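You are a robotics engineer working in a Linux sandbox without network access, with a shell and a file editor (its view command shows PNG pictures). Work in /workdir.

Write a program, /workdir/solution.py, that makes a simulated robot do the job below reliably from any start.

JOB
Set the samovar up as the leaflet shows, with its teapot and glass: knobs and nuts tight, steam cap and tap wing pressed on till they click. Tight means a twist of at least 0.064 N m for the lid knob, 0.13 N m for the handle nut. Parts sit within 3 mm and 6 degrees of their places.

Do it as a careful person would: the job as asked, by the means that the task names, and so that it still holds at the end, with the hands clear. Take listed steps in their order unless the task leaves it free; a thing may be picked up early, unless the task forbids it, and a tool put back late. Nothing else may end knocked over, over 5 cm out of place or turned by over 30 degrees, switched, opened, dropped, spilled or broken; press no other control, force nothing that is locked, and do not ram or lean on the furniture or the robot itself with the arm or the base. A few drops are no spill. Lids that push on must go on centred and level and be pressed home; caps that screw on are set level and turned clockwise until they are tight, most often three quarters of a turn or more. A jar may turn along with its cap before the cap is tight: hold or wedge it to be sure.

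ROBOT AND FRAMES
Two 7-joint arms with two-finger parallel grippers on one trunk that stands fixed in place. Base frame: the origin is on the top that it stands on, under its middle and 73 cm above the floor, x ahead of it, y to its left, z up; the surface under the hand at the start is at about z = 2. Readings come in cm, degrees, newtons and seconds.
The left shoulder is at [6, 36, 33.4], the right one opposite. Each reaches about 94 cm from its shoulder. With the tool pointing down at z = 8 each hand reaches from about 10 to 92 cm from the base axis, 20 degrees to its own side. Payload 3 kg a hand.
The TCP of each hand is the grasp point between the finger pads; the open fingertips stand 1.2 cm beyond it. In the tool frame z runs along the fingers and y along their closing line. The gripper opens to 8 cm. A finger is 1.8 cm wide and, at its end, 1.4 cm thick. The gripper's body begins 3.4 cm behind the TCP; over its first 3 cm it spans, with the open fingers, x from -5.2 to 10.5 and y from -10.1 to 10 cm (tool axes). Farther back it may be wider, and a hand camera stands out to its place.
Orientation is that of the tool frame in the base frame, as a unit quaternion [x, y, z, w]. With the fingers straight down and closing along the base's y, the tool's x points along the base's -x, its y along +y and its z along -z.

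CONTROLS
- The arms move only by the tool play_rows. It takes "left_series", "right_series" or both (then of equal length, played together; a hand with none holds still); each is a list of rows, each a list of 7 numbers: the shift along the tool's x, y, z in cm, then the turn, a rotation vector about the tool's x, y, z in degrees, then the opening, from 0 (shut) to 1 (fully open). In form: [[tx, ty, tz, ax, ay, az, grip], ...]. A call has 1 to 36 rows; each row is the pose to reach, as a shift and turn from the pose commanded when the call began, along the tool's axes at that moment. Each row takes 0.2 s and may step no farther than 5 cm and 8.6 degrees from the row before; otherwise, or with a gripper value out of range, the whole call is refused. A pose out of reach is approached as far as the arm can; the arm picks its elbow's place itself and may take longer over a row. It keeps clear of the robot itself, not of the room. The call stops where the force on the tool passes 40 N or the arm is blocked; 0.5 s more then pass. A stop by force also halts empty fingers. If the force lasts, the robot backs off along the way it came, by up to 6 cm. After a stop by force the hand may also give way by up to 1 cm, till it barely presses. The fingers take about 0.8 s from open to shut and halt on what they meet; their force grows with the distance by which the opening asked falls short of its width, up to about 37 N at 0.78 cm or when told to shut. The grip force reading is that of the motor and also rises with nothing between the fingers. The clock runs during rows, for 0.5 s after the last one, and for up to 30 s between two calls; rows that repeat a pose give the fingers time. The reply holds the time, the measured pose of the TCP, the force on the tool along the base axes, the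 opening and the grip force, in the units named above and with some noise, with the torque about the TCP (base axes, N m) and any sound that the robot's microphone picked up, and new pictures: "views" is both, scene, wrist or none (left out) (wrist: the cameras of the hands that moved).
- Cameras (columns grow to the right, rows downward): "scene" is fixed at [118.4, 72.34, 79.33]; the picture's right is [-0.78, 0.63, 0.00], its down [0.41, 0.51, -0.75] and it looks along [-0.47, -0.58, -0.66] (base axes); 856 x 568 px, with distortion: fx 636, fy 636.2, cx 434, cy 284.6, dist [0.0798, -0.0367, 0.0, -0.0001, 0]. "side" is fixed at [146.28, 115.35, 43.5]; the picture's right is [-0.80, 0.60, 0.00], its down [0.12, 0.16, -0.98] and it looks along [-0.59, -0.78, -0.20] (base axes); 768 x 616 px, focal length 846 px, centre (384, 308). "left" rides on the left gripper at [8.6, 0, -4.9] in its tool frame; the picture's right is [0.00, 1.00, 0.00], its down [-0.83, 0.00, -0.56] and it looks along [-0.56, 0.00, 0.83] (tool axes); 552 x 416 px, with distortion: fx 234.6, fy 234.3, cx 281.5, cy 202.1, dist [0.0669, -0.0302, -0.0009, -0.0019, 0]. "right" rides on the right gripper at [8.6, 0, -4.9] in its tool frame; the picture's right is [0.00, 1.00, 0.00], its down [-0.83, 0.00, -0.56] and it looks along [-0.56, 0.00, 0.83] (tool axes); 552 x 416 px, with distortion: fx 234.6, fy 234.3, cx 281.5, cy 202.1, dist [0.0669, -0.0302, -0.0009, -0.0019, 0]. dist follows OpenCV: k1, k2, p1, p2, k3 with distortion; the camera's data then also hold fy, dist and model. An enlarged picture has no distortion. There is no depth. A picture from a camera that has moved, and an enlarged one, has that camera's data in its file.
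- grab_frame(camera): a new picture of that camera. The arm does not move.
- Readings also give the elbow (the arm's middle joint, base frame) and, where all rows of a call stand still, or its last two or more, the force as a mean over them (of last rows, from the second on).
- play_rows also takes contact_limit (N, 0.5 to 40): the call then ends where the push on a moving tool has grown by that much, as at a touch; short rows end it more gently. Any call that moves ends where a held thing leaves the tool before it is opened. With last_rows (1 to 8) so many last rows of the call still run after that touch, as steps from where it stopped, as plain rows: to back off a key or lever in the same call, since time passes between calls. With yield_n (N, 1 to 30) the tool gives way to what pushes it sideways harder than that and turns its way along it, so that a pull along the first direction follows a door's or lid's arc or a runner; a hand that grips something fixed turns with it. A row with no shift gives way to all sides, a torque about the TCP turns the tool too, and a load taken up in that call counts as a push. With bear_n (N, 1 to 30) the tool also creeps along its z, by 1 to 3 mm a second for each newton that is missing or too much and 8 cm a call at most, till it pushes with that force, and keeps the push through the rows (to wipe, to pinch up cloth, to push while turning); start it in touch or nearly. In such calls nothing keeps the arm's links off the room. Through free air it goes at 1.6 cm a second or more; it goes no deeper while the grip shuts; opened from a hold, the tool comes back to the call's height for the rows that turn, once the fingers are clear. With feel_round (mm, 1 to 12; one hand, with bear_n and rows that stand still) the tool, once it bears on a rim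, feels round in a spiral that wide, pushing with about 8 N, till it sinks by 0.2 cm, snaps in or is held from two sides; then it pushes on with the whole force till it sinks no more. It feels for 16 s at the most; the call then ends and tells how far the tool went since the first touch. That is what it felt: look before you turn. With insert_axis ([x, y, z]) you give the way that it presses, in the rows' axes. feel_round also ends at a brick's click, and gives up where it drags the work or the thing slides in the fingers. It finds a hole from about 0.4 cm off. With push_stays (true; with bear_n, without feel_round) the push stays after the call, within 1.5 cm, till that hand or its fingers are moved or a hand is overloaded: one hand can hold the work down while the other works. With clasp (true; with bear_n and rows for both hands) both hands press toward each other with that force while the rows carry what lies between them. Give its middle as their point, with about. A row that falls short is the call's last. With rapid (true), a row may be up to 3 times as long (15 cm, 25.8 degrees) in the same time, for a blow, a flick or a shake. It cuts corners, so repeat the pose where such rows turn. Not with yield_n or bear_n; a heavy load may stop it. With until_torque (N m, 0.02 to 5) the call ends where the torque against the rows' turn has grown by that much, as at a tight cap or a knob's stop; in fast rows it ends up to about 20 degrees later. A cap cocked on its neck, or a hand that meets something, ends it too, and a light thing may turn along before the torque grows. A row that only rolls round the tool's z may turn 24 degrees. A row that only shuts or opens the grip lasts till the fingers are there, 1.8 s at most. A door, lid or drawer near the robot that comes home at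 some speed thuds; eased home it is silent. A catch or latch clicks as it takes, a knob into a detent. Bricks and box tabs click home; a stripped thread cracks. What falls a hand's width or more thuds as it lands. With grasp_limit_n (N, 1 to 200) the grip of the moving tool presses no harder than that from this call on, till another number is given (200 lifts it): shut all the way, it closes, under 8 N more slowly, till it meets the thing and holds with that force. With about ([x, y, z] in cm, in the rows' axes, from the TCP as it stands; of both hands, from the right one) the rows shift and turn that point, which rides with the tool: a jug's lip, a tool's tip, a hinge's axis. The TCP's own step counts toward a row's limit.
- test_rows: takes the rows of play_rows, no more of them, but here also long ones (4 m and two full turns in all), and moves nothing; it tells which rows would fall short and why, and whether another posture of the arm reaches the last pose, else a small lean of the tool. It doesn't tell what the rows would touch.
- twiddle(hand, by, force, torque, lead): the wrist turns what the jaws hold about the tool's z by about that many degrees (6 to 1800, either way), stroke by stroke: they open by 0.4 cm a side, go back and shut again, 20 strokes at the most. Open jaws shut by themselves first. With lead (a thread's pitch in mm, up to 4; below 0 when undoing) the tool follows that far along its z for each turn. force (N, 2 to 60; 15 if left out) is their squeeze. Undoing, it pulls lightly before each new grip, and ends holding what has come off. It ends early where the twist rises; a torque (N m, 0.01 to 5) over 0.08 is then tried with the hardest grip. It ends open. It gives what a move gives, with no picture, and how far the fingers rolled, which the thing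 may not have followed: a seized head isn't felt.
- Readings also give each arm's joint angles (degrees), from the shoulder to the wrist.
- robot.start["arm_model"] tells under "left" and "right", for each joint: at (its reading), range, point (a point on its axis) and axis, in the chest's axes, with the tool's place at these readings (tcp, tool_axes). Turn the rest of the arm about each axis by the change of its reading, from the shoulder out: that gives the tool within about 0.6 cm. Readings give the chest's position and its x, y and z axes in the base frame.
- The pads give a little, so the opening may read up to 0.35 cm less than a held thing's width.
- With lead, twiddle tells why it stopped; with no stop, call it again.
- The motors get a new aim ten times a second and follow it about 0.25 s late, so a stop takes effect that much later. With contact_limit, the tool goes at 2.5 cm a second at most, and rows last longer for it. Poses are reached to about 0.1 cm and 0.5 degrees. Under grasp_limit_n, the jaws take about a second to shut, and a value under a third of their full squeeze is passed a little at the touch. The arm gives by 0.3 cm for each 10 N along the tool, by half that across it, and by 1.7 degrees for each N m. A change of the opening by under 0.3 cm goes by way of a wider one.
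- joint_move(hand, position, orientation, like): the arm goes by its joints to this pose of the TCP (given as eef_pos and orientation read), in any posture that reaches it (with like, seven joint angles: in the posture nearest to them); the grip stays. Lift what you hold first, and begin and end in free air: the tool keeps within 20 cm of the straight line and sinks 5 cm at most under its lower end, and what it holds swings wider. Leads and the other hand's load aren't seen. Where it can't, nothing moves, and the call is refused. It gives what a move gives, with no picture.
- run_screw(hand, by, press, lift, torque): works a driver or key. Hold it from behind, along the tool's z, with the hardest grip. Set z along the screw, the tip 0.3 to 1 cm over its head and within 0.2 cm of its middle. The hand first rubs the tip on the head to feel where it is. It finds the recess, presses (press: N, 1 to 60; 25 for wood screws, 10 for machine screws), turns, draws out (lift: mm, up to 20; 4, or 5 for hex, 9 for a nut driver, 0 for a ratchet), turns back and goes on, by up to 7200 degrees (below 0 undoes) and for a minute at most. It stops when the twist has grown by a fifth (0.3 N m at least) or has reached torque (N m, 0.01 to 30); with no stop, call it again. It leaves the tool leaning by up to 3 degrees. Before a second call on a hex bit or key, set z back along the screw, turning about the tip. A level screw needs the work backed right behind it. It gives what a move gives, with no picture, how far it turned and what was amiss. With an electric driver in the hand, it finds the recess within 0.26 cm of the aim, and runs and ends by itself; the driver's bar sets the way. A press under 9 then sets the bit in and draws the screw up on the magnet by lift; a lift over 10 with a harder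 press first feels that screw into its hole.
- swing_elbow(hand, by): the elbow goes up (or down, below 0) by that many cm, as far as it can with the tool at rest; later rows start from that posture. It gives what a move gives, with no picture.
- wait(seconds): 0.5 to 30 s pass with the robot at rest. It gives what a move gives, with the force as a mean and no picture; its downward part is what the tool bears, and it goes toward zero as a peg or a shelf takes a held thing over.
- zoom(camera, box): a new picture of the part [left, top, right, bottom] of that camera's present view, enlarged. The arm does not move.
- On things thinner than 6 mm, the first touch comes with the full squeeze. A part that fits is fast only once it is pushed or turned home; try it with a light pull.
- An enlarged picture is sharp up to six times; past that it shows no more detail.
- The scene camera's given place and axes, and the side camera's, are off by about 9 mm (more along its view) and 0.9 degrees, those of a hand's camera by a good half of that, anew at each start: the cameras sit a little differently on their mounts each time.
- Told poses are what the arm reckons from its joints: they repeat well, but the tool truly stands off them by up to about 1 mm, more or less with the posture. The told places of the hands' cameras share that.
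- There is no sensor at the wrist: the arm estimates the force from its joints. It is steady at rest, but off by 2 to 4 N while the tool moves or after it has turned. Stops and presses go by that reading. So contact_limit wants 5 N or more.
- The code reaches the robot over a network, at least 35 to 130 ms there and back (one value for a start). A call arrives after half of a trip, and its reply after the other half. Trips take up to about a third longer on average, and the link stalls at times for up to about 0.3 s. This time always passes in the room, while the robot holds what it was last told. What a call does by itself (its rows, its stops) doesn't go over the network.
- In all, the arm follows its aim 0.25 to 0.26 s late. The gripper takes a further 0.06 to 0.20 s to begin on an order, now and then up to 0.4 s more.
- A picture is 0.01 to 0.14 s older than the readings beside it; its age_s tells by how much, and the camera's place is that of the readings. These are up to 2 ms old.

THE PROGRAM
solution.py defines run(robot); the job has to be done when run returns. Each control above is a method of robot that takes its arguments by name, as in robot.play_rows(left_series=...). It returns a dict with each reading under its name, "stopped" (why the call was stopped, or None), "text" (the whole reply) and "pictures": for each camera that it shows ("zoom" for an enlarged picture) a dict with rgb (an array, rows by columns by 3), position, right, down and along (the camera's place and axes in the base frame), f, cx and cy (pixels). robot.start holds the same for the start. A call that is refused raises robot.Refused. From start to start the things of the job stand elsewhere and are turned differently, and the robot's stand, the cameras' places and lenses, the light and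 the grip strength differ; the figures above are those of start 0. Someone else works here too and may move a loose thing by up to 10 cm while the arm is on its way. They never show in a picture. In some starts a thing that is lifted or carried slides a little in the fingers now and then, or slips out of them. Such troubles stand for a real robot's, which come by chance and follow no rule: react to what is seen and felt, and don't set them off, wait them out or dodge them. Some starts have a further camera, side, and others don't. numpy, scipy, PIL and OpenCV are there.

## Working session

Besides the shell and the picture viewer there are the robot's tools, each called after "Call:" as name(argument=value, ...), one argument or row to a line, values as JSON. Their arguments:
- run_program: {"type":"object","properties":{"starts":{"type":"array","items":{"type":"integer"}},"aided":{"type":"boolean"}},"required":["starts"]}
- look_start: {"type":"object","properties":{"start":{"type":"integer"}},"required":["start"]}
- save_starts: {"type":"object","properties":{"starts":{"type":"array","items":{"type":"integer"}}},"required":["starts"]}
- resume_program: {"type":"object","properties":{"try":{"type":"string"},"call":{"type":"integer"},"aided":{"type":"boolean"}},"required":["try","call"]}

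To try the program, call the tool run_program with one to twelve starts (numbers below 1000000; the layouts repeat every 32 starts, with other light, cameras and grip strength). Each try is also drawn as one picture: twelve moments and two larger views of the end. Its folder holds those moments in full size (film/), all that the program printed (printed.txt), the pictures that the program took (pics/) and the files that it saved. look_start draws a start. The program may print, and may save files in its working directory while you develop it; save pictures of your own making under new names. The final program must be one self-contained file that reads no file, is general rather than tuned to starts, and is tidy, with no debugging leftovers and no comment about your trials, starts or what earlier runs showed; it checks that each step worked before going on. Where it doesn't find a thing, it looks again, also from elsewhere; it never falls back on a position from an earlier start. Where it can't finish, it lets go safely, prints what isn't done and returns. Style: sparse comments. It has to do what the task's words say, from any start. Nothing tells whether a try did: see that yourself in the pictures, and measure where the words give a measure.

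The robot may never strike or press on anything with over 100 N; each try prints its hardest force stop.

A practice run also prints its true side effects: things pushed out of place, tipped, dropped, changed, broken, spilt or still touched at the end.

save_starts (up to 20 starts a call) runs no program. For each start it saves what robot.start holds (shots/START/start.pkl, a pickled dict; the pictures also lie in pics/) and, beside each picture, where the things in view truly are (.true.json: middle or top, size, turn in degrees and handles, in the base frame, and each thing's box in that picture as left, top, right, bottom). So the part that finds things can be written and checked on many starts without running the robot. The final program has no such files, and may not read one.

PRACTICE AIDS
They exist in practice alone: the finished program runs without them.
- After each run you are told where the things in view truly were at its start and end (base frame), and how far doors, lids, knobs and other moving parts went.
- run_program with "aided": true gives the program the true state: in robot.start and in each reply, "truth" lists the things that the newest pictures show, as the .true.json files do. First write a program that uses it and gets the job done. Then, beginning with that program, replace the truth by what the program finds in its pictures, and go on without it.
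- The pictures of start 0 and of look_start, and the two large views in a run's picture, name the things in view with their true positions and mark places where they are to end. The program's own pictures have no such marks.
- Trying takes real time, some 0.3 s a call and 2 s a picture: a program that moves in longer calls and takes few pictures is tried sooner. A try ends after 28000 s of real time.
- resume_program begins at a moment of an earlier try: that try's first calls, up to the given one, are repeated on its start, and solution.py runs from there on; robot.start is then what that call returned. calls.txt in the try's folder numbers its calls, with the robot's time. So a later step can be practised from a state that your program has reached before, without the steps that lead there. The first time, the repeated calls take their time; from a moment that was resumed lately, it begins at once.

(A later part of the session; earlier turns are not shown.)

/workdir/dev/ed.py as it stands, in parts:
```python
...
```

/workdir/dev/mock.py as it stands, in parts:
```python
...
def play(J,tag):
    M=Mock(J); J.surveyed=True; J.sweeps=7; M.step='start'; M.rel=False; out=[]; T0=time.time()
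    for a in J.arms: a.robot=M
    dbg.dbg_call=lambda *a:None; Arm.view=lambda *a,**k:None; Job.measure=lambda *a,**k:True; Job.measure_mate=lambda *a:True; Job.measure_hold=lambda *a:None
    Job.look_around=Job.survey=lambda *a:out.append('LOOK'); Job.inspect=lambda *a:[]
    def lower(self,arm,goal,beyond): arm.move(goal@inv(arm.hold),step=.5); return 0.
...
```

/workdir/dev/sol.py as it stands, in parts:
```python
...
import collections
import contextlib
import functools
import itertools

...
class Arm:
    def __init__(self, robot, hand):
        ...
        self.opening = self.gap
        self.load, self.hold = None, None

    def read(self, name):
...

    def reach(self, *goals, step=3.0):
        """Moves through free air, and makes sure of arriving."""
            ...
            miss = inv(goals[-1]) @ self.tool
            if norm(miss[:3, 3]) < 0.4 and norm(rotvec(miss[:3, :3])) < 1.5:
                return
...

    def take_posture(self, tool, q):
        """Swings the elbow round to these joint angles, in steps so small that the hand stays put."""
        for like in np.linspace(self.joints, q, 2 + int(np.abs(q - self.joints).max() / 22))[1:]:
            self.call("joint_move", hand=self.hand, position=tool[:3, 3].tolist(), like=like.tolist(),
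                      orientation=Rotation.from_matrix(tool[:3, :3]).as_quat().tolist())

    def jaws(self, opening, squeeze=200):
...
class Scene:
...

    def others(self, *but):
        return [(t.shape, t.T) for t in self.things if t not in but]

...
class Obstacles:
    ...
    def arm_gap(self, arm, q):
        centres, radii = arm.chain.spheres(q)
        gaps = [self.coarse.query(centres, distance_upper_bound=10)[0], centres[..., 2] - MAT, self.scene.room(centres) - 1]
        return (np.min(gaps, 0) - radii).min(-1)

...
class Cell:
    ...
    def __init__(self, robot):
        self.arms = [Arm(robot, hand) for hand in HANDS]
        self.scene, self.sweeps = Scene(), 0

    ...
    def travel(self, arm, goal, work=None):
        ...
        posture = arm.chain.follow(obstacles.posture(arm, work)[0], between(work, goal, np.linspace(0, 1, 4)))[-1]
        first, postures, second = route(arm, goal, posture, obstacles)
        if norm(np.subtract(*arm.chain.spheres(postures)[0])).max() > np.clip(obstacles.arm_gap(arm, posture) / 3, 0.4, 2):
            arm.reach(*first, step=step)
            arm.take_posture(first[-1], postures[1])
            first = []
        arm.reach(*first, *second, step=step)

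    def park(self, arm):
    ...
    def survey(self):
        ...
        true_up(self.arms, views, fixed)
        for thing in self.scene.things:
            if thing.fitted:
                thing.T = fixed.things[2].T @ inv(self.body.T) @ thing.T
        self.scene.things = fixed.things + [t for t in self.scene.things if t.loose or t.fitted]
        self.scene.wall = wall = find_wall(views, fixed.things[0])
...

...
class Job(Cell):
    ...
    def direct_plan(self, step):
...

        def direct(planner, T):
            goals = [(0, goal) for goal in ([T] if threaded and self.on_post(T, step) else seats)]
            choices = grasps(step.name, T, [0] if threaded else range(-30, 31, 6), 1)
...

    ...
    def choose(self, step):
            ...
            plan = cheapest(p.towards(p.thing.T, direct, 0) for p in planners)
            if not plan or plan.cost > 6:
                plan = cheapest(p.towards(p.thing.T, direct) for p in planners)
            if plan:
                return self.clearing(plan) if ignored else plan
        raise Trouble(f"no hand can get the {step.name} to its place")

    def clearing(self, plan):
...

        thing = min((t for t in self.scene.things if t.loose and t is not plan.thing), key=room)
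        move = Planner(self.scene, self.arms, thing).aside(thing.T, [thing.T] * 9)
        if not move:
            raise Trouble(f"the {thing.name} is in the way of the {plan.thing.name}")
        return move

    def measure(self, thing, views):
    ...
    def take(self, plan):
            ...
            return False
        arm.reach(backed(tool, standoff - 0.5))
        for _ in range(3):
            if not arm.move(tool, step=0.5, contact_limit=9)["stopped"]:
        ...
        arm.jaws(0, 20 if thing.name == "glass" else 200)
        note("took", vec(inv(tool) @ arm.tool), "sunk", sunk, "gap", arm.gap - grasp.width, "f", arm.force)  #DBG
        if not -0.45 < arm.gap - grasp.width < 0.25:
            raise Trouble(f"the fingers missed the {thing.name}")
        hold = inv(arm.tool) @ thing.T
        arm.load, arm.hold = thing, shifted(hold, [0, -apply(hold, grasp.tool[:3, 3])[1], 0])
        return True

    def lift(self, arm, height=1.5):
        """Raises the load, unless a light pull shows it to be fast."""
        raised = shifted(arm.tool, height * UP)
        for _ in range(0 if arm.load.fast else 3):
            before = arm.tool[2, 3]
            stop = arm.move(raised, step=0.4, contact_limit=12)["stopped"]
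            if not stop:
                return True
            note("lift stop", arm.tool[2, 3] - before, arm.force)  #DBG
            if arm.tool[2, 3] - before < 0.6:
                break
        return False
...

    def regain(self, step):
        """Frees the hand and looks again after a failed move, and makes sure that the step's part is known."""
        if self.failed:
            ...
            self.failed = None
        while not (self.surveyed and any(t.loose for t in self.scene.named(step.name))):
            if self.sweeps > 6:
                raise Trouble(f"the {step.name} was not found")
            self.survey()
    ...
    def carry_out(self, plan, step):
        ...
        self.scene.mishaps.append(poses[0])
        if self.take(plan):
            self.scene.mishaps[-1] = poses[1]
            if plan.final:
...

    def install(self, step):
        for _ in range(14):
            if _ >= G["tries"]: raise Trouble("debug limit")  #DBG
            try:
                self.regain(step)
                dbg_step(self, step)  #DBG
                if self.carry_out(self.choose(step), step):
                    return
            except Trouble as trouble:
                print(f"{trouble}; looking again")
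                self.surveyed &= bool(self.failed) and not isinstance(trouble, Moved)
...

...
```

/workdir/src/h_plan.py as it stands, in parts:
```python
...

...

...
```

```bash
cd /workdir/dev; cp -r ../src ../src_bak027; python - <<'EOF'
from ed import sub
sub('g','self.scene.room(centres) - 1]','self.scene.room(centres) - 0.5]',
'''    def others(self, *but):
''','''    def slide(self, motion):
        """Moves the body with all that is fitted to it."""
        for thing in self.things:
            if thing.fitted or thing.name == "body":
                thing.T = motion @ thing.T

    def supposing(self, motion, *gone):
        scene = copy.copy(self)
        scene.things = [t if t.loose else copy.copy(t) for t in self.things if t not in gone]
        scene.slide(motion)
        return scene

    def others(self, *but):
''')
sub('a','import contextlib\n','import contextlib\nimport copy\n')
sub('f','''        self.load, self.hold = None, None
''','''        self.load, self.hold, self.balks = None, None, 0
''',
'''    def reach(self, *goals, step=3.0):''','''    def reach(self, *goals, step=3.0, slack=0.4):''',
'''< 0.4 and norm(rotvec(miss[:3, :3])) < 1.5:''','''< slack and norm(rotvec(miss[:3, :3])) < 4 * slack:''',
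'''    def take_posture(self, tool, q):
        """Swings the elbow round to these joint angles, in steps so small that the hand stays put."""
        for like in np.linspace(self.joints, q, 2 + int(np.abs(q - self.joints).max() / 22))[1:]:
            self.call("joint_move", hand=self.hand, position=tool[:3, 3].tolist(), like=like.tolist(),
                      orientation=Rotation.from_matrix(tool[:3, :3]).as_quat().tolist())
''','''    def take_posture(self, q):
        tool = self.chain.tool(q)
        self.call("joint_move", hand=self.hand, position=tool[:3, 3].tolist(), like=q.tolist(),
                  orientation=Rotation.from_matrix(tool[:3, :3]).as_quat().tolist())
''')
s=open('/workdir/src/h_plan.py').read()
i,j=s.index('def route('),s.index('# For each part, the bands')
s=s[:i]+'''def joint_line(a, b, step=22):
    return np.linspace(a, b, 2 + int(np.abs(b - a).max() / step))


def routes(arm, goal, posture, obstacles):
    """Ways to the goal over whatever stands between: how much room each lacks, a first leg, postures to take, a last leg."""
    chain, a, b = arm.chain, attitude(arm, arm.tool), attitude(arm, goal)
    t, ramp = np.linspace(0, 1, 2 + int(max(norm(b[:2] - a[:2]) / 1.5, norm(b[3:] - a[3:]) / 9))), np.linspace(0, 1, 6)
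    inward = unit((chain.shoulder * [1, 0.5, 0] - (a[:3] + b[:3]) / 2) * [1, 1, 0])
    usual = 1.0 if len(t) < 10 else 2.5
    wanted = min(2.3, *obstacles.leeway(arm, np.array([arm.tool, goal]), np.array([arm.joints, posture]))) - 0.3
    alike = np.clip(obstacles.arm_gap(arm, posture) / 3, 0.4, 2)

    def lack(steps):
        q = np.vstack([joint_line(*pair, 6) for pair in zip(steps, steps[1:])])
        jump = np.abs(np.diff(steps, axis=0)).max() - 40
        return max(jump, wanted - obstacles.leeway(arm, chain.tool(q), q).min(), *(obstacles.headroom(arm, T, 0.6) for T in chain.tool(q)))

    for margin, bow, extra in ((usual, 0, 0), (usual, 8, 0), (usual, 0, 7), (2, 18, 0), (2, 12, 10), (1, 0, 0), (1, 8, 16), (1, -8, 0), (6, 0, 0)):
        way = a + t[:, None] * (b - a)
        way[:, :3] += np.sin(np.pi * t)[:, None] * (bow * inward + extra * UP)
        floor = way[:, 2] + np.maximum([obstacles.headroom(arm, T, margin) for T in from_attitude(way)], 0)
        way[:, 2] = np.minimum(np.maximum.accumulate(floor), np.maximum.accumulate(floor[::-1])[::-1])
        top = from_attitude(way)
        tools = np.r_[between(arm.tool, top[0], ramp[:-1]), top, between(top[-1], goal, ramp[1:])]
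        q = np.array([chain.follow(arm.joints, tools), chain.follow(posture, tools[::-1])[::-1]])
        misses = norm((chain.tool(q) - tools) @ [10, 0, 0, 1])
        before, after = np.maximum(wanted - obstacles.leeway(arm, tools, q), 0) + 0.3 * np.maximum(misses - 0.5, 0)
        before, after = np.maximum.accumulate(before), np.maximum.accumulate(after[::-1])[::-1]
        k = 5 + np.argmin((np.maximum(before, after) + norm(q[0] - q[1]) / 1000)[5:-5])
        if norm(np.subtract(*chain.spheres(q[:, k])[0])).max() < alike:
            yield max(before[k], after[k]), [], [], tools
            continue
        steps = [chain.follow(like, tools[[k, k, k]])[-1] for like in joint_line(*q[:, k])]
        yield max(before[k], after[k], lack(steps)), tools[:k + 1], steps[1:], tools[k + 1:]
        for i, j in ((5 + len(t) // 4, -6 - len(t) // 4), (5, -6)):
            steps = joint_line(q[0, i], q[1, j])
            yield max(before[i], after[j], lack(steps)) + 0.1, tools[:i + 1], steps[1:], tools[j + 1:]


'''+s[j:]
open('/workdir/src/h_plan.py','w').write(s)
sub('h','''HOLDS = {
''','''HOLDS = {
    "body": [(5.44, 1.88, (0,)), (5.44, 2.17, (0,))],
''','''"holder": [(4.2, 2.4, (0.3, 0.7))''','''"holder": [(4.2, 2.4, (0.3, 0.7, 1.0))''',
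'''    found = []
    for rank, (width''','''    axis, found = (*RING, 0) if name == "body" else (0, 0, 0), []
    for rank, (width''','UP * height), depth)','UP * height + axis), depth)',
'''# and how far beyond the TCP that point may lie.''','''# and how far beyond the TCP that point may lie. The body is held by the ring on its tray.''')
sub('j','''        first, postures, second = route(arm, goal, posture, obstacles)
        if norm(np.subtract(*arm.chain.spheres(postures)[0])).max() > np.clip(obstacles.arm_gap(arm, posture) / 3, 0.4, 2):
            arm.reach(*first, step=step)
            arm.take_posture(first[-1], postures[1])
            first = []
        arm.reach(*first, *second, step=step)
''','''        options = []
        for option in routes(arm, goal, posture, obstacles):
            options = sorted([*options, option], key=lambda o: o[0])
            if sum(o[0] <= 0 for o in options) > arm.balks:
                break
        lack, first, postures, last = options[arm.balks]
        if lack > 0: note("route fault", lack)  #DBG
        arm.balks = (arm.balks + 1) % 4
        if len(first):
            arm.reach(*first, step=step, slack=1.0)
        for q in postures:
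            arm.take_posture(q)
        arm.reach(*last, step=step / (1 + lack), slack=1.0)
        arm.balks = 0
''',
'''        for thing in self.scene.things:
            if thing.fitted:
                thing.T = fixed.things[2].T @ inv(self.body.T) @ thing.T
''','''        if self.home is None:
            self.home = fixed.things[2].T
        else:
            self.scene.slide(fixed.things[2].T @ inv(self.body.T))
''','''self.scene, self.sweeps = Scene(), 0''','''self.scene, self.sweeps, self.home = Scene(), 0, None''')
sub('k','''            if not plan or plan.cost > 6:
                plan = cheapest(p.towards(p.thing.T, direct) for p in planners)
            if plan:
                return self.clearing(plan) if ignored else plan
        raise Trouble(f"no hand can get the {step.name} to its place")
''','''            if (not plan or plan.cost > 6) and direct(planners[0]):
                plan = cheapest(p.towards(p.thing.T, direct) for p in planners)
            if plan:
                return self.clearing(plan) if ignored else plan
        return self.making_room(step, things[0])
''',
'''        thing = min((t for t in self.scene.things if t.loose and t is not plan.thing), key=room)
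        move = Planner(self.scene, self.arms, thing).aside(thing.T, [thing.T] * 9)
        if not move:
            raise Trouble(f"the {thing.name} is in the way of the {plan.thing.name}")
        return move
''','''        return self.removal(min((t for t in self.scene.things if t.loose and t is not plan.thing), key=room))

    def removal(self, thing):
        plan = Planner(self.scene, self.arms, thing).aside(thing.T, [thing.T] * 9)
        if not plan:
            raise Trouble(f"the {thing.name} is in the way")
        return plan

    def swept(self, goal):
        """The things that the tray would meet on its way to the goal."""
        way = inv(between(self.body.T, goal, np.linspace(0.2, 1, 5)))
        return [t for t in self.scene.things if t is not self.body and not t.fitted
                and any(self.body.shape.covers(apply(back, t.cloud), 0.7).any() for back in way)]

    def sliding(self, goal):
        """A plan that slides the samovar to the goal by the ring on its tray."""
        body, motion = self.body, goal @ inv(self.body.T)
        here, there = (Planner(scene, self.arms, copy.copy(body)) for scene in (self.scene, self.scene.supposing(motion)))
        plan = here.best(body.T, grasps("body", body.T, range(-60, 61, 10)), lambda grasp: [(0, body.T)], 30,
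                         lambda planner, arm, tool: there.cost(arm, motion @ tool, 6.5, 0))
        return plan and plan._replace(thing=body, goal=goal, final=False)

    def making_room(self, step, thing):
        """Where the samovar keeps the arms from the part or from its seat: a plan that shifts it, or what hinders that."""
        lever, ring = self.body.T[:3, :3] @ [RING[0] - 1.5, RING[1], 0], apply(self.body.T, [*RING, 0])
        best, trial = (np.inf, None, []), copy.copy(self)
        for length, bearing in itertools.product((4, 7, 10), range(0, 360, 30)):
            pull = length * level(bearing)
            # Pulled off its centre of mass, the tray turns by about this much of its own accord.
            motion = pose(rot("z", 0.15 * np.cross(lever, pull)[2]), ring + pull) @ pose(p=-ring)
            goal = motion @ self.body.T
            met, x = self.swept(goal), apply(goal, self.body.shape.cloud)[:, 0]
            cost = 1.5 * length + 4 * len(met)
            if cost + 5 < best[0] and all(t.loose for t in met) and x.min() > 44 and x.max() < 90:
                trial.scene = self.scene.supposing(motion, *met)
                planner = Planner(trial.scene, self.arms, thing)
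                seating = trial.direct_plan(step)(planner)
                fetching = seating and planner.aside(thing.T)
                plan = fetching and self.sliding(goal)
                if plan:
                    best = min(best, (cost + seating.cost + fetching.cost + plan.cost / 2, plan, met), key=lambda option: option[0])
        if not best[1]:
            raise Trouble(f"no hand can get the {step.name} to its place")
        return self.removal(best[2][0]) if best[2] else best[1]

    def homing(self):
        """A plan that slides the samovar back if it was shifted by more than a little."""
        change = inv(self.home) @ self.body.T
        if norm(apply(change, [[0, 0, 0], [5, 0, 0]])).max() < 4.4:
            return None
        met = [t for t in self.swept(self.home) if t.loose]
        return self.removal(met[0]) if met else self.sliding(self.home)
''',
'''        def direct(planner, T):
            goals = [(0, goal) for goal in ([T] if threaded and self.on_post(T, step) else seats)]''',
'''        def direct(planner, T=seats[0]):
            goals = [(0, goal) for goal in ([T] if threaded and self.on_post(T, step) else seats)]''',
'''        arm.reach(backed(tool, standoff - 0.5))
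        for _ in range(3):''','''        self.grip(plan, tool, standoff - 0.5)
        hold = inv(arm.tool) @ thing.T
        arm.load, arm.hold = thing, shifted(hold, [0, -apply(hold, grasp.tool[:3, 3])[1], 0])
        return True

    def grip(self, plan, tool, standoff):
        thing, arm, grasp = plan.thing, plan.arm, plan.grasp
        arm.reach(backed(tool, standoff))
        for _ in range(3):''',
'''"sunk", sunk, ''','',
'''            raise Trouble(f"the fingers missed the {thing.name}")
        hold = inv(arm.tool) @ thing.T
        arm.load, arm.hold = thing, shifted(hold, [0, -apply(hold, grasp.tool[:3, 3])[1], 0])
        return True
''','''            raise Trouble(f"the fingers missed the {thing.name}")

    def slide(self, plan):
        arm, grasp, step = plan.arm, plan.grasp, next(step for step in STEPS if step.name == "holder")
        arm.opening, tool = grasp.opening, self.body.T @ grasp.tool
        self.surveyed = False
        if self.measure_mate(step, self.approach(arm, backed(tool, 4.5), tool, self.mouth(step)), None):
            self.grip(plan, self.body.T @ grasp.tool, 4)
            start, end = arm.tool, plan.goal @ grasp.tool
            arm.move(end, step=0.3, contact_limit=32)
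            note("slid", vec(inv(end) @ arm.tool), arm.force, arm.gap, "expect", plan.goal[:2, 3], heading(plan.goal[:3, 0]))  #DBG
            done = 1 - norm((end - arm.tool)[:3, 3]) / norm((end - start)[:3, 3])
            self.scene.slide(between(self.body.T, plan.goal, done) @ inv(self.body.T))
            arm.jaws(grasp.opening)
            arm.reach(shifted(arm.tool, 4 * UP), step=1.5)
''',
'''        if self.take(plan):
            self.scene.mishaps[-1]''','''        if plan.thing is self.body:
            self.slide(plan)
            self.scene.mishaps.pop()
        elif self.take(plan):
            self.scene.mishaps[-1]''',
'''    def install(self, step):
        for _ in range(14):
            if _ >= G["tries"]: raise Trouble("debug limit")  #DBG
            try:
                self.regain(step)
                dbg_step(self, step)  #DBG
                if self.carry_out(self.choose(step), step):
                    return
''','''    def install(self, step):
        fitted = False
        for _ in range(16):
            if _ >= G["tries"]: raise Trouble("debug limit")  #DBG
            try:
                self.regain(None if fitted else step.name)
                dbg_step(self, step)  #DBG
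                plan = self.homing() if fitted else self.choose(step)
                if not plan:
                    return
                fitted |= self.carry_out(plan, step)
''',
'''    def regain(self, step):
        """Frees the hand and looks again after a failed move, and makes sure that the step's part is known."""''',
'''    def regain(self, name):
        """Frees the hand and looks again after a failed move, and makes sure that the named part is known."""''',
'''        while not (self.surveyed and any(t.loose for t in self.scene.named(step.name))):
            if self.sweeps > 6:
                raise Trouble(f"the {step.name} was not found")''','''        while not self.surveyed or name and not any(t.loose for t in self.scene.named(name)):
            if self.sweeps > 9:
                raise Trouble(f"the {name or 'samovar'} was not found")''')
s=open('mock.py').read()
s=s.replace("J.sweeps=7;","J.sweeps=7; J.home=J.body.T; G['tries']=8;").replace("Job.look_around=Job.survey=lambda *a:out.append('LOOK')","Job.look_around=Job.survey=lambda *a:out.append('LOOK%s'%vec(inv(J.home)@J.body.T)[[0,1,5]].round())")
open('mock.py','w').write(s)
EOF
(timeout 560 python mock.py 3 24 15 0 2 > o1 2>&1 &  timeout 560 python mock.py 10 4 18 22 > o2 2>&1; wait); cat o1 o2
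```

```text
3 200s sim 1819 calls 1239 jm 56: body(0>0) l7 p30; LOOK[0. 0. 0.]; body(0>0) l7 p30; LOOK[0. 0. 0.]; body(0>0) l7 p30; LOOK[0. 0. 0.]; body(0>0) l7 p30; LOOK[0. 0. 0.]; body(0>0) l7 p30; LOOK[0. 0. 0.]; body(0>0) l7 p30; LOOK[0. 0. 0.]; body(0>0) l7 p30; FAIL tube [(61.8, 4.4, 0)] 0s; LOOK[0. 0. 0.]; body(0>0) l7 p30; LOOK[0. 0. 0.]; body(0>0) l7 p30; LOOK[0. 0. 0.]; body(0>0) l7 p30; LOOK[0. 0. 0.]; body(0>0) l7 p30; LOOK[0. 0. 0.]; body(0>0) l7 p30; LOOK[0. 0. 0.]; body(0>0) l7 p30; LOOK[0. 0. 0.]; body(0>0) l7 p30; FAIL lid [(61.8, 4.4, 0)] 0s; LOOK[0. 0. 0.]; body(0>0) l7 p30; LOOK[0. 0. 0.]; body(0>0) l7 p30; LOOK[0. 0. 0.]; body(0>0) l7 p30; LOOK[0. 0. 0.]; body(0>0) l7 p30; LOOK[0. 0. 0.]; body(0>0) l7 p30; LOOK[ 0.  0. -0.]; body(0>0) l7 p30; LOOK[0. 0. 0.]; body(0>0) l7 p30; FAIL cap [(66.2, 4.4, 0)] 0s; LOOK[0. 0. 0.]; body(0>0) l7 p30; LOOK[0. 0. 0.]; body(0>0) l7 p30; LOOK[0. 0. 0.]; body(0>0) l7 p30; LOOK[0. 0. 0.]; body(0>0) l7 p30; LOOK[0. 0. 0.]; body(0>0) l7 p30; LOOK[0. 0. 0.]; body(0>0) l7 p30; LOOK[ 0.  0. -0.]; body(0>0) l7 p30; FAIL knob [(86.6, -0.4, 0), (61.8, -0.2, 0)] 0s; NO knob; LOOK[ 0.  0. -0.]; body(0>0) l7 p30; LOOK[ 0.  0. -0.]; body(0>0) l7 p30; LOOK[ 0.  0. -0.]; body(0>0) l7 p30; LOOK[ 0.  0. -0.]; body(0>0) l7 p30; LOOK[ 0.  0. -0.]; body(0>0) l7 p30; LOOK[ 0.  0. -0.]; body(0>0) l7 p30; LOOK[ 0.  0. -0.]; body(0>0) l7 p30; FAIL grip [(61.8, -5.8, 0), (87.3, -20.5, 89)] 0s; LOOK[ 0.  0. -0.]; grip(89>174) r7 p-45; body(0>0) l7 p30; LOOK[ 0.  0. -0.]; body(0>0) l7 p30; LOOK[ 0.  0. -0.]; body(0>0) l7 p30; LOOK[ 0.  0. -0.]; body(0>0) l7 p30; LOOK[ 0.  0. -0.]; body(0>0) l7 p30; LOOK[ 0.  0. -0.]; body(0>0) l7 p30; FAIL grip [(61.9, 14.6, 0)] 0s; LOOK[ 0.  0. -0.]; body(0>0) l7 p30; LOOK[ 0.  0. -0.]; body(0>0) l7 p30; LOOK[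 0.  0. -0.]; body(0>0) l7 p30; LOOK[ 0.  0. -0.]; body(0>0) l7 p30; LOOK[ 0.  0. -0.]; body(0>0) l7 p30; LOOK[ 0.  0. -0.]; body(0>0) l7 p30; LOOK[ 0.  0. -0.]; body(0>0) l7 p30; FAIL nut [(61.8, -5.8, 0), (74.9, -41.1, 0)] 0s; LOOK[ 0.  0. -0.]; body(0>0) l7 p30; LOOK[ 0.  0. -0.]; body(0>0) l7 p30; LOOK[ 0.  0. -0.]; body(0>0) l7 p30; LOOK[ 0.  0. -0.]; body(0>0) l7 p30; LOOK[ 0.  0. -0.]; body(0>0) l7 p30; LOOK[0. 0. 0.]; body(0>0) l7 p30; LOOK[0. 0. 0.]; body(0>0) l7 p30; FAIL nut [(61.9, 14.6, 0)] 0s; LOOK[0. 0. 0.]; body(0>0) l8 p30; LOOK[ 0.  0. -0.]; body(0>0) l8 p30; LOOK[0. 0. 0.]; body(0>0) l8 p30; LOOK[0. 0. 0.]; body(0>0) l8 p30; LOOK[0. 0. 0.]; body(0>0) l8 p30; LOOK[0. 0. 0.]; body(0>0) l8 p30; LOOK[0. 0. 0.]; body(0>0) l8 p30; FAIL spindle [(71.8, 4.4, 0)] 0s; LOOK[0. 0. 0.]; body(0>0) l8 p-20; LOOK[0. 0. 0.]; body(0>0) l8 p-20; LOOK[0. 0. 0.]; body(0>0) l8 p-20; LOOK[0. 0. 0.]; body(0>0) l8 p-20; LOOK[0. 0. 0.]; body(0>0) l8 p-20; LOOK[0. 0. 0.]; body(0>0) l8 p-20; LOOK[0. 0. 0.]; body(0>0) l8 p-20; FAIL wing [(71.8, 4.4, 0)] 0s; LOOK[0. 0. 0.]; body(0>0) l9 p-30; LOOK[0. 0. 0.]; body(0>0) l9 p-30; LOOK[0. 0. 0.]; body(0>0) l9 p-30; LOOK[0. 0. 0.]; body(0>0) l9 p-30; LOOK[0. 0. 0.]; body(0>0) l9 p-30; LOOK[0. 0. 0.]; body(0>0) l9 p-30; LOOK[0. 0. 0.]; body(0>0) l9 p-30; FAIL crown [(61.8, 4.4, 0)] 0s; LOOK[0. 0. 0.]; body(0>0) l10 p40; LOOK[0. 0. 0.]; body(0>0) l10 p40; LOOK[0. 0. 0.]; body(0>0) l10 p40; LOOK[0. 0. 0.]; body(0>0) l10 p40; LOOK[0. 0. 0.]; body(0>0) l10 p40; LOOK[0. 0. 0.]; body(0>0) l10 p40; LOOK[0. 0. 0.]; body(0>0) l10 p40; FAIL teapot [(61.8, 4.4, 0)] 0s; LOOK[0. 0. 0.]; body(0>0) l10 p40; LOOK[0. 0. 0.]; body(0>0) l10 p40; LOOK[0. 0. 0.]; body(0>0) l10 p40; LOOK[0. 0. 0.]; body(0>0) l10 p40; LOOK[0. 0. 0.]; body(0>0) l10 p40; LOOK[0.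 0. 0.]; body(0>0) l10 p40; LOOK[0. 0. 0.]; body(0>0) l10 p40; FAIL strainer [(61.8, 4.4, 0)] 0s; LOOK[0. 0. 0.]; body(0>0) l8 p-30; LOOK[0. 0. 0.]; body(0>0) l8 p-30; LOOK[0. 0. 0.]; body(0>0) l8 p-30; LOOK[0. 0. 0.]; body(0>0) l8 p-30; LOOK[0. 0. 0.]; body(0>0) l8 p-30; LOOK[0. 0. 0.]; body(0>0) l8 p-30; LOOK[0. 0. 0.]; body(0>0) l8 p-30; FAIL potlid [(61.8, 4.4, 0)] 0s; LOOK[0. 0. 0.]; body(0>0) l8 p-30; LOOK[0. 0. 0.]; body(0>0) l8 p-30; LOOK[0. 0. 0.]; body(0>0) l8 p-30; LOOK[0. 0. 0.]; body(0>0) l8 p-30; LOOK[0. 0. 0.]; body(0>0) l8 p-30; LOOK[0. 0. 0.]; body(0>0) l8 p-30; LOOK[0. 0. 0.]; body(0>0) l8 p-30; FAIL holder [(75.9, 10.2, 0)] 0s; LOOK[0. 0. 0.] 
24 155s sim 1550 calls 1084 jm 158: glass(87>90) r16 p90; body(0>0) l17 p30; LOOK[ 0.  0. -0.]; body(0>0) l17 p30; LOOK[ 0.  0. -0.]; body(0>0) l17 p30; LOOK[ 0.  0. -0.]; body(0>0) l17 p30; LOOK[ 0.  0. -0.]; body(0>0) l17 p30; LOOK[ 0.  0. -0.]; body(0>0) l17 p30; FAIL tube [(69.8, 6.7, 0)] 0s; LOOK[ 0.  0. -0.]; body(0>0) l17 p30; LOOK[ 0.  0. -0.]; body(0>0) l17 p30; LOOK[ 0.  0. -0.]; body(0>0) l17 p30; LOOK[ 0.  0. -0.]; body(0>0) l17 p30; LOOK[ 0.  0. -0.]; body(0>0) l17 p30; LOOK[ 0.  0. -0.]; body(0>0) l17 p30; LOOK[ 0.  0. -0.]; body(0>0) l17 p30; FAIL lid [(69.8, 6.7, 0)] 0s; LOOK[ 0.  0. -0.]; body(0>0) l17 p30; LOOK[ 0.  0. -0.]; body(0>0) l17 p30; LOOK[ 0.  0. -0.]; body(0>0) l17 p30; LOOK[ 0.  0. -0.]; body(0>0) l17 p30; LOOK[ 0.  0. -0.]; body(0>0) l17 p30; LOOK[ 0.  0. -0.]; body(0>0) l17 p30; LOOK[ 0.  0. -0.]; body(0>0) l17 p30; FAIL cap [(74.2, 6.6, 0)] 0s; LOOK[ 0.  0. -0.]; body(0>0) l17 p30; LOOK[ 0.  0. -0.]; body(0>0) l17 p30; LOOK[ 0.  0. -0.]; body(0>0) l17 p30; LOOK[ 0.  0. -0.]; body(0>0) l17 p30; LOOK[ 0.  0. -0.]; body(0>0) l17 p30; LOOK[ 0.  0. -0.]; body(0>0) l17 p30; LOOK[ 0.  0.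 -0.]; body(0>0) l17 p30; FAIL knob [(55.7, 4.8, 0), (69.7, 2.1, 0)] 0s; NO knob; LOOK[ 0.  0. -0.]; body(0>0) l17 p30; LOOK[ 0.  0. -0.]; body(0>0) l17 p30; LOOK[ 0.  0. -0.]; body(0>0) l17 p30; LOOK[ 0.  0. -0.]; body(0>0) l17 p30; LOOK[ 0.  0. -0.]; body(0>0) l17 p30; LOOK[ 0.  0. -0.]; body(0>0) l17 p30; LOOK[ 0.  0. -0.]; body(0>0) l17 p30; FAIL grip [(69.5, -3.5, 0), (65.1, -37.1, 90)] 0s; LOOK[ 0.  0. -0.]; grip(90>174) r9 p67; body(0>0) l17 p30; LOOK[ 0.  0. -0.]; body(0>0) l17 p30; LOOK[ 0.  0. -0.]; body(0>0) l17 p30; LOOK[ 0.  0. -0.]; body(0>0) l17 p30; LOOK[ 0.  0. -0.]; body(0>0) l17 p30; LOOK[ 0.  0. -0.]; body(0>0) l17 p30; FAIL grip [(70.1, 16.9, 0)] 0s; LOOK[ 0.  0. -0.]; body(0>0) l17 p30; LOOK[ 0.  0. -0.]; body(0>0) l17 p30; LOOK[ 0.  0. -0.]; body(0>0) l17 p30; LOOK[ 0.  0. -0.]; body(0>0) l17 p30; LOOK[ 0.  0. -0.]; body(0>0) l17 p30; LOOK[ 0.  0. -0.]; body(0>0) l17 p30; LOOK[ 0.  0. -0.]; body(0>0) l17 p30; FAIL nut [(69.5, -3.5, 0), (74.4, -9.3, 0)] 0s; LOOK[ 0.  0. -0.]; nut(0>0) r4 p-7; body(0>0) l17 p30; LOOK[ 0.  0. -0.]; body(0>0) l17 p30; LOOK[ 0.  0. -0.]; body(0>0) l17 p30; LOOK[ 0.  0. -0.]; body(0>0) l17 p30; LOOK[ 0.  0. -0.]; body(0>0) l17 p30; LOOK[ 0.  0. -0.]; body(0>0) l17 p30; FAIL nut [(70.1, 16.9, 0)] 0s; LOOK[ 0.  0. -0.]; body(0>0) l15 p30 58s; LOOK[-4. -1.  3.]; holder(12>0) l6 p7 8s; glass(90>0) r6 p60 {'body:arm': -0.4}
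15 164s sim 1857 calls 1242 jm 91: glass(83>90) l15 p-105; body(0>0) l9 p-20; LOOK[0. 0. 0.]; body(0>0) l9 p-20; LOOK[0. 0. 0.]; body(0>0) l9 p-20; LOOK[0. 0. 0.]; body(0>0) l9 p-20; LOOK[0. 0. 0.]; body(0>0) l9 p-20; LOOK[0. 0. 0.]; body(0>0) l9 p-20; FAIL tube [(61.0, -3.5, 0)] 0s; LOOK[0. 0. 0.]; body(0>0) l9 p-20; LOOK[0. 0. 0.]; body(0>0) l9 p-20; LOOK[0. 0. 0.]; body(0>0) l9 p-20; LOOK[0. 0. 0.]; body(0>0) l9 p-20; LOOK[0. 0. 0.]; body(0>0) l9 p-20; LOOK[0. 0. 0.]; body(0>0) l9 p-20; LOOK[0. 0. 0.]; body(0>0) l9 p-20; FAIL lid [(61.0, -3.5, 0)] 0s; LOOK[0. 0. 0.]; body(0>0) l9 p-20; LOOK[0. 0. 0.]; body(0>0) l9 p-20; LOOK[0. 0. 0.]; body(0>0) l9 p-20; LOOK[0. 0. 0.]; body(0>0) l9 p-20; LOOK[0. 0. 0.]; body(0>0) l9 p-20; LOOK[0. 0. 0.]; body(0>0) l9 p-20; LOOK[0. 0. 0.]; body(0>0) l9 p-20; FAIL cap [(65.4, -3.7, 0)] 0s; LOOK[0. 0. 0.]; body(0>0) l9 p-20; LOOK[0. 0. 0.]; body(0>0) l9 p-20; LOOK[0. 0. 0.]; body(0>0) l9 p-20; LOOK[0. 0. 0.]; body(0>0) l9 p-20; LOOK[0. 0. 0.]; body(0>0) l9 p-20; LOOK[0. 0. 0.]; body(0>0) l9 p-20; LOOK[0. 0. 0.]; body(0>0) l9 p-20; FAIL knob [(74.3, -18.4, 0), (60.8, -8.1, 0)] 0s; NO knob; LOOK[0. 0. 0.]; body(0>0) l9 p-20; LOOK[0. 0. 0.]; body(0>0) l9 p-20; LOOK[0. 0. 0.]; body(0>0) l9 p-20; LOOK[0. 0. 0.]; body(0>0) l9 p-20; LOOK[0. 0. 0.]; body(0>0) l9 p-20; LOOK[0. 0. 0.]; body(0>0) l9 p-20; LOOK[0. 0. 0.]; body(0>0) l9 p-20; FAIL grip [(85.0, -10.2, 0), (60.5, -13.7, 0)] 0s; NO grip; LOOK[0. 0. 0.]; body(0>0) l9 p-20; LOOK[0. 0. 0.]; body(0>0) l9 p-20; LOOK[0. 0. 0.]; body(0>0) l9 p-20; LOOK[0. 0. 0.]; body(0>0) l9 p-20; LOOK[0. 0. 0.]; body(0>0) l9 p-20; LOOK[0. 0. 0.]; body(0>0) l9 p-20; LOOK[0. 0. 0.]; body(0>0) l9 p-20; FAIL nut [(60.5, -13.7, 0), (79.2, -45.6, 88)] 0s; LOOK[0. 0. 0.]; nut(88>18) r14 p75; body(0>0) l9 p-20; LOOK[0.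 0. 0.]; body(0>0) l9 p-20; LOOK[0. 0. 0.]; body(0>0) l9 p-20; LOOK[0. 0. 0.]; body(0>0) l9 p-20; LOOK[0. 0. 0.]; body(0>0) l9 p-20; LOOK[0. 0. 0.]; body(0>0) l9 p-20; FAIL nut [(61.5, 6.7, 0)] 0s; LOOK[0. 0. 0.]; body(0>0) l9 p-20; LOOK[0. 0. 0.]; body(0>0) l9 p-20; LOOK[0. 0. 0.]; body(0>0) l9 p-20; LOOK[0. 0. 0.]; body(0>0) l9 p-20; LOOK[0. 0. 0.]; body(0>0) l9 p-20; LOOK[0. 0. 0.]; body(0>0) l9 p-20; LOOK[0. 0. 0.]; body(0>0) l9 p-20; FAIL spindle [(71.0, -4.0, 0)] 0s; LOOK[0. 0. 0.]; body(0>0) l9 p-20; LOOK[0. 0. 0.]; body(0>0) l9 p-20; LOOK[0. 0. 0.]; body(0>0) l9 p-20; LOOK[0. 0. 0.]; body(0>0) l9 p-20; LOOK[0. 0. 0.]; body(0>0) l9 p-20; LOOK[0. 0. 0.]; body(0>0) l9 p-20; LOOK[0. 0. 0.]; body(0>0) l9 p-20; FAIL wing [(71.0, -4.0, 0)] 0s; LOOK[0. 0. 0.]; body(0>0) l9 p30; LOOK[0. 0. 0.]; body(0>0) l9 p30; LOOK[0. 0. 0.]; body(0>0) l9 p30; LOOK[0. 0. 0.]; body(0>0) l9 p30; LOOK[0. 0. 0.]; body(0>0) l9 p30; LOOK[0. 0. 0.]; body(0>0) l9 p30; LOOK[0. 0. 0.]; body(0>0) l9 p30; FAIL crown [(61.0, -3.5, 0)] 0s; LOOK[0. 0. 0.]; body(0>0) l10 p50; LOOK[0. 0. 0.]; body(0>0) l10 p50; LOOK[0. 0. 0.]; body(0>0) l10 p50; LOOK[0. 0. 0.]; body(0>0) l10 p50; LOOK[0. 0. 0.]; body(0>0) l10 p50; LOOK[0. 0. 0.]; body(0>0) l10 p50; LOOK[0. 0. 0.]; body(0>0) l10 p50; FAIL teapot [(61.0, -3.5, 0)] 0s; LOOK[0. 0. 0.]; body(0>0) l10 p50; LOOK[0. 0. 0.]; body(0>0) l10 p50; LOOK[0. 0. 0.]; body(0>0) l10 p50; LOOK[0. 0. 0.]; body(0>0) l10 p50; LOOK[0. 0. 0.]; body(0>0) l10 p50; LOOK[0. 0. 0.]; body(0>0) l10 p50; LOOK[0. 0. 0.]; body(0>0) l10 p50; FAIL strainer [(61.0, -3.5, 0)] 0s; LOOK[0. 0. 0.]; body(0>0) l10 p50; LOOK[0. 0. 0.]; body(0>0) l10 p50; LOOK[0. 0. 0.]; body(0>0) l10 p50; LOOK[0. 0. 0.]; body(0>0) l10 p50; LOOK[0. 0. 0.]; body(0>0) l10 p50; LOOK[0. 0. 0.]; body(0>0) l10 p50; LOOK[0.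 0. 0.]; body(0>0) l10 p50; FAIL potlid [(61.0, -3.5, 0)] 0s; LOOK[0. 0. 0.]; holder(0>0) l13 p45 8s; body(0>0) l16 p-30; LOOK[0. 0. 0.]; body(0>0) l16 p-30; LOOK[0. 0. 0.]; body(0>0) l16 p-30; LOOK[0. 0. 0.]; body(0>0) l16 p-30; LOOK[0. 0. 0.]; body(0>0) l16 p-30; LOOK[0. 0. 0.]; body(0>0) l16 p-30; FAIL holder [(75.3, 1.6, 0)] 0s; LOOK[0. 0. 0.]; glass(89>12) r9 p75 
10 265s sim 2045 calls 1375 jm 114: tube(89>180) r5 p-45; strainer(80>90) l16 p105; body(0>0) r4 p0; LOOK[-0.  0.  0.]; body(0>0) r4 p0; LOOK[-0.  0.  0.]; body(0>0) r4 p0; LOOK[-0.  0.  0.]; body(0>0) r4 p0; LOOK[-0.  0.  0.]; body(0>0) r4 p0; FAIL tube [(72.5, 6.0, 0)] 0s; LOOK[-0.  0.  0.]; body(0>0) r4 p0; LOOK[-0.  0.  0.]; body(0>0) r4 p0; LOOK[-0.  0.  0.]; body(0>0) r4 p0; LOOK[-0.  0.  0.]; body(0>0) r4 p0; LOOK[-0.  0.  0.]; body(0>0) r4 p0; LOOK[-0.  0.  0.]; body(0>0) r4 p0; LOOK[-0.  0.  0.]; body(0>0) r4 p0; FAIL lid [(72.5, 6.0, 0)] 0s; LOOK[-0.  0.  0.]; body(0>0) r4 p0; LOOK[-0.  0.  0.]; body(0>0) r4 p0; LOOK[-0.  0.  0.]; body(0>0) r4 p0; LOOK[-0.  0.  0.]; body(0>0) r4 p0; LOOK[-0.  0.  0.]; body(0>0) r4 p0; LOOK[-0.  0.  0.]; body(0>0) r4 p0; LOOK[-0.  0.  0.]; body(0>0) r4 p0; FAIL cap [(68.1, 6.1, 0)] 0s; LOOK[-0.  0.  0.]; body(0>0) r4 p0; LOOK[-0.  0.  0.]; body(0>0) r4 p0; LOOK[-0.  0.  0.]; body(0>0) r4 p0; LOOK[-0.  0.  0.]; body(0>0) r4 p0; LOOK[-0.  0.  0.]; body(0>0) r4 p0; LOOK[-0.  0.  0.]; body(0>0) r4 p0; LOOK[-0.  0.  0.]; body(0>0) r4 p0; FAIL knob [(72.5, 10.6, 0), (87.9, -25.2, 0)] 0s; LOOK[-0.  0.  0.]; knob(0>0) r5 p-15; body(0>0) r5 p0; LOOK[-0.  0.  0.]; body(0>0) r4 p0; LOOK[-0.  0.  0.]; body(0>0) r4 p0; LOOK[-0.  0.  0.]; body(0>0) r4 p0; LOOK[-0.  0.  0.]; body(0>0) r4 p0; LOOK[-0.  0.  0.]; body(0>0) r4 p0; FAIL knob [(72.4, 1.4, 0)] 0s; LOOK[-0.  0.  0.]; body(0>0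) r5 p0; LOOK[-0.  0.  0.]; body(0>0) r4 p0; LOOK[-0.  0.  0.]; body(0>0) r4 p0; LOOK[-0.  0.  0.]; body(0>0) r4 p0; LOOK[-0.  0.  0.]; body(0>0) r4 p0; LOOK[-0.  0.  0.]; body(0>0) r4 p0; LOOK[-0.  0.  0.]; body(0>0) r4 p0; FAIL grip [(86.9, -6.2, 0), (72.6, 16.2, 0)] 0s; NO grip; LOOK[-0.  0.  0.]; nut(0>0) r5 p0; body(0>0) r4 p0; LOOK[-0.  0.  0.]; body(0>0) r4 p0; LOOK[-0.  0.  0.]; body(0>0) r4 p0; LOOK[-0.  0.  0.]; body(0>0) r4 p0; LOOK[-0.  0.  0.]; body(0>0) r4 p0; LOOK[-0.  0.  0.]; body(0>0) r4 p0; FAIL nut [(72.6, 16.2, 0), (87.6, 4.4, 0)] 0s; LOOK[-0.  0.  0.]; strainer(89>90) r15 p-97 23s; body(0>0) r6 p0 23s; LOOK[9. 5. 2.]; nut(0>6) l11 p45; body(0>0) r6 p0; LOOK[0. 0. 0.]; body(0>0) r4 p0; LOOK[0. 0. 0.]; body(0>0) r4 p0; LOOK[0. 0. 0.]; body(0>0) r4 p0; FAIL nut [(72.4, -4.2, 0)] 0s; LOOK[0. 0. 0.]; body(0>0) r5 p0; LOOK[0. 0. 0.]; body(0>0) r5 p0; LOOK[0. 0. 0.]; body(0>0) r5 p0; LOOK[0. 0. 0.]; body(0>0) r5 p0; LOOK[0. 0. 0.]; body(0>0) r5 p0; LOOK[0. 0. 0.]; body(0>0) r5 p0; LOOK[0. 0. 0.]; body(0>0) r5 p0; FAIL spindle [(62.5, 6.1, 0)] 0s; LOOK[0. 0. 0.]; body(0>0) r6 p-10; LOOK[0. 0. 0.]; body(0>0) r6 p-10; LOOK[0. 0. 0.]; body(0>0) r6 p-10; LOOK[0. 0. 0.]; body(0>0) r6 p-10; LOOK[0. 0. 0.]; body(0>0) r6 p-10; LOOK[0. 0. 0.]; body(0>0) r6 p-10; LOOK[0. 0. 0.]; body(0>0) r6 p-10; FAIL wing [(62.5, 6.1, 0)] 0s; LOOK[0. 0. 0.]; body(0>0) r6 p-10; LOOK[0. 0. 0.]; body(0>0) r6 p-10; LOOK[0. 0. 0.]; body(0>0) r6 p-10; LOOK[0. 0. 0.]; body(0>0) r6 p-10; LOOK[0. 0. 0.]; body(0>0) r6 p-10; LOOK[0. 0. 0.]; body(0>0) r6 p-10; LOOK[0. 0. 0.]; body(0>0) r6 p-10; FAIL crown [(72.5, 6.0, 0)] 0s; LOOK[0. 0. 0.]; body(0>0) r6 p-10; LOOK[0. 0. 0.]; body(0>0) r6 p-10; LOOK[0. 0. 0.]; body(0>0) r6 p-10; LOOK[0. 0. 0.]; body(0>0) r6 p-10; LOOK[0. 0. 0.]; body(0>0) r6 p-10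; LOOK[0. 0. 0.]; body(0>0) r6 p-10; LOOK[0. 0. 0.]; body(0>0) r6 p-10; FAIL teapot [(72.5, 6.0, 0)] 0s; LOOK[0. 0. 0.]; strainer(89>0) r6 p60; body(0>0) r6 p-10; LOOK[0. 0. 0.]; body(0>0) r6 p-10; LOOK[0. 0. 0.]; body(0>0) r6 p-10; LOOK[0. 0. 0.]; body(0>0) r6 p-10; LOOK[0. 0. 0.]; body(0>0) r6 p-10; LOOK[0. 0. 0.]; body(0>0) r6 p-10; FAIL strainer [(72.5, 6.0, 0)] 0s; LOOK[0. 0. 0.]; body(0>0) r6 p-10; LOOK[0. 0. 0.]; body(0>0) r6 p-10; LOOK[0. 0. 0.]; body(0>0) r6 p-10; LOOK[0. 0. 0.]; body(0>0) r6 p-10; LOOK[0. 0. 0.]; body(0>0) r6 p-10; LOOK[0. 0. 0.]; body(0>0) r6 p-10; LOOK[0. 0. 0.]; body(0>0) r6 p-10; FAIL potlid [(72.5, 6.0, 0)] 0s; LOOK[0. 0. 0.]; holder(21>0) l5 p30; body(0>0) r6 p-10; LOOK[0. 0. 0.]; body(0>0) r6 p-10; LOOK[0. 0. 0.]; body(0>0) r6 p-10; LOOK[0. 0. 0.]; body(0>0) r6 p-10; LOOK[0. 0. 0.]; body(0>0) r6 p-10; LOOK[0. 0. 0.]; body(0>0) r6 p-10; FAIL holder [(58.4, 0.3, 0)] 0s; LOOK[0. 0. 0.] {'strainer:hand': 0.0, 'body:arm': -4.62}
4 169s sim 1581 calls 1090 jm 62: body(0>0) r4 p0; LOOK[-0.  0. -0.]; body(0>0) r4 p0; LOOK[-0. -0. -0.]; body(0>0) r4 p0; LOOK[-0. -0. -0.]; body(0>0) r4 p0; LOOK[-0. -0. -0.]; body(0>0) r4 p0; LOOK[-0. -0.  0.]; body(0>0) r4 p0; LOOK[-0. -0.  0.]; body(0>0) r4 p0; FAIL tube [(70.9, -4.1, 0)] 0s; LOOK[-0. -0.  0.]; body(0>0) r5 p0; LOOK[-0. -0.  0.]; body(0>0) r4 p0; LOOK[-0. -0.  0.]; body(0>0) r4 p0; LOOK[-0. -0.  0.]; body(0>0) r4 p0; LOOK[-0. -0.  0.]; body(0>0) r4 p0; LOOK[-0. -0.  0.]; body(0>0) r4 p0; LOOK[-0. -0.  0.]; body(0>0) r4 p0; FAIL lid [(70.9, -4.1, 0)] 0s; LOOK[-0. -0.  0.]; body(0>0) r4 p0; LOOK[-0. -0.  0.]; body(0>0) r4 p0; LOOK[-0. -0.  0.]; body(0>0) r4 p0; LOOK[-0. -0.  0.]; body(0>0) r4 p0; LOOK[-0. -0.  0.]; body(0>0) r4 p0; LOOK[-0. -0.  0.]; body(0>0) r4 p0; LOOK[-0. -0.  0.]; body(0>0) r4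 p0; FAIL cap [(66.5, -4.0, 0)] 0s; LOOK[-0. -0.  0.]; body(0>0) r5 p0; LOOK[-0. -0.  0.]; body(0>0) r4 p0; LOOK[-0. -0.  0.]; body(0>0) r4 p0; LOOK[-0. -0.  0.]; body(0>0) r4 p0; LOOK[-0. -0.  0.]; body(0>0) r4 p0; LOOK[-0. -0.  0.]; body(0>0) r4 p0; LOOK[-0. -0.  0.]; body(0>0) r4 p0; FAIL knob [(84.7, -24.6, 0), (71.0, 0.5, 0)] 0s; NO knob; LOOK[-0. -0.  0.]; body(0>0) r4 p0; LOOK[-0. -0.  0.]; body(0>0) r4 p0; LOOK[-0. -0.  0.]; body(0>0) r4 p0; LOOK[-0. -0.  0.]; body(0>0) r4 p0; LOOK[-0. -0.  0.]; body(0>0) r4 p0; LOOK[-0. -0.  0.]; body(0>0) r4 p0; LOOK[-0. -0.  0.]; body(0>0) r4 p0; FAIL grip [(63.4, -18.8, 0), (71.1, 6.1, 0)] 0s; NO grip; LOOK[-0. -0.  0.]; body(0>0) r4 p0 25s; LOOK[ 3. -0. -7.]; nut(0>0) r9 p45; body(0>0) r5 p0; LOOK[ 0. -0. -0.]; body(0>0) r4 p0; LOOK[ 0. -0. -0.]; body(0>0) r4 p0; LOOK[ 0. -0. -0.]; body(0>0) r4 p0; LOOK[ 0. -0. -0.]; body(0>0) r4 p0; FAIL nut [(71.1, 6.1, 0), (84.1, -17.3, 89)] 0s; LOOK[ 0. -0. -0.]; FAIL nut [(84.1, -17.3, 89)] 7s; body(0>0) r5 p0; LOOK[ 0. -0. -0.]; body(0>0) r5 p0; LOOK[ 0. -0. -0.]; body(0>0) r5 p0; LOOK[ 0. -0. -0.]; body(0>0) r5 p0; LOOK[ 0. -0. -0.]; body(0>0) r5 p0; LOOK[ 0. -0. -0.]; body(0>0) r5 p0; LOOK[ 0. -0. -0.]; body(0>0) r5 p0; FAIL spindle [(60.9, -3.9, 0)] 0s; LOOK[ 0. -0. -0.]; body(0>0) r6 p-10; LOOK[ 0. -0. -0.]; body(0>0) r6 p-10; LOOK[ 0. -0. -0.]; body(0>0) r6 p-10; LOOK[ 0. -0. -0.]; body(0>0) r6 p-10; LOOK[ 0. -0. -0.]; body(0>0) r6 p-10; LOOK[ 0. -0. -0.]; body(0>0) r6 p-10; LOOK[ 0. -0. -0.]; body(0>0) r6 p-10; FAIL wing [(60.9, -3.9, 0)] 0s; LOOK[ 0. -0. -0.]; body(0>0) r6 p-10; LOOK[ 0. -0. -0.]; body(0>0) r6 p-10; LOOK[ 0. -0. -0.]; body(0>0) r6 p-10; LOOK[ 0. -0. -0.]; body(0>0) r6 p-10; LOOK[ 0. -0. -0.]; body(0>0) r6 p-10; LOOK[ 0. -0. -0.]; body(0>0) r6 p-10; LOOK[ 0. -0.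 -0.]; body(0>0) r6 p-10; FAIL crown [(70.9, -4.1, 0)] 0s; LOOK[ 0. -0. -0.]; body(0>0) r6 p-10; LOOK[ 0. -0. -0.]; body(0>0) r6 p-10; LOOK[ 0. -0. -0.]; body(0>0) r6 p-10; LOOK[ 0. -0. -0.]; body(0>0) r6 p-10; LOOK[ 0. -0. -0.]; body(0>0) r6 p-10; LOOK[ 0. -0. -0.]; body(0>0) r6 p-10; LOOK[ 0. -0. -0.]; body(0>0) r6 p-10; FAIL teapot [(70.9, -4.1, 0)] 0s; LOOK[ 0. -0. -0.]; body(0>0) r6 p-10; LOOK[ 0. -0. -0.]; body(0>0) r6 p-10; LOOK[ 0. -0. -0.]; body(0>0) r6 p-10; LOOK[ 0. -0. -0.]; body(0>0) r6 p-10; LOOK[ 0. -0. -0.]; body(0>0) r6 p-10; LOOK[ 0. -0. -0.]; body(0>0) r6 p-10; LOOK[ 0. -0. -0.]; body(0>0) r6 p-10; FAIL strainer [(70.9, -4.1, 0)] 0s; LOOK[ 0. -0. -0.]; body(0>0) r6 p-10; LOOK[ 0. -0. -0.]; body(0>0) r6 p-10; LOOK[ 0. -0. -0.]; body(0>0) r6 p-10; LOOK[ 0. -0. -0.]; body(0>0) r6 p-10; LOOK[ 0. -0. -0.]; body(0>0) r6 p-10; LOOK[ 0. -0. -0.]; body(0>0) r6 p-10; LOOK[ 0. -0. -0.]; body(0>0) r6 p-10; FAIL potlid [(70.9, -4.1, 0)] 0s; LOOK[ 0. -0. -0.]; body(0>0) r6 p-10; LOOK[ 0. -0. -0.]; body(0>0) r6 p-10; LOOK[ 0. -0. -0.]; body(0>0) r6 p-10; LOOK[ 0. -0. -0.]; body(0>0) r6 p-10; LOOK[ 0. -0. -0.]; body(0>0) r6 p-10; LOOK[ 0. -0. -0.]; body(0>0) r6 p-10; LOOK[ 0. -0. -0.]; body(0>0) r6 p-10; FAIL holder [(56.8, -9.7, 0)] 0s; LOOK[ 0. -0. -0.] 
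```

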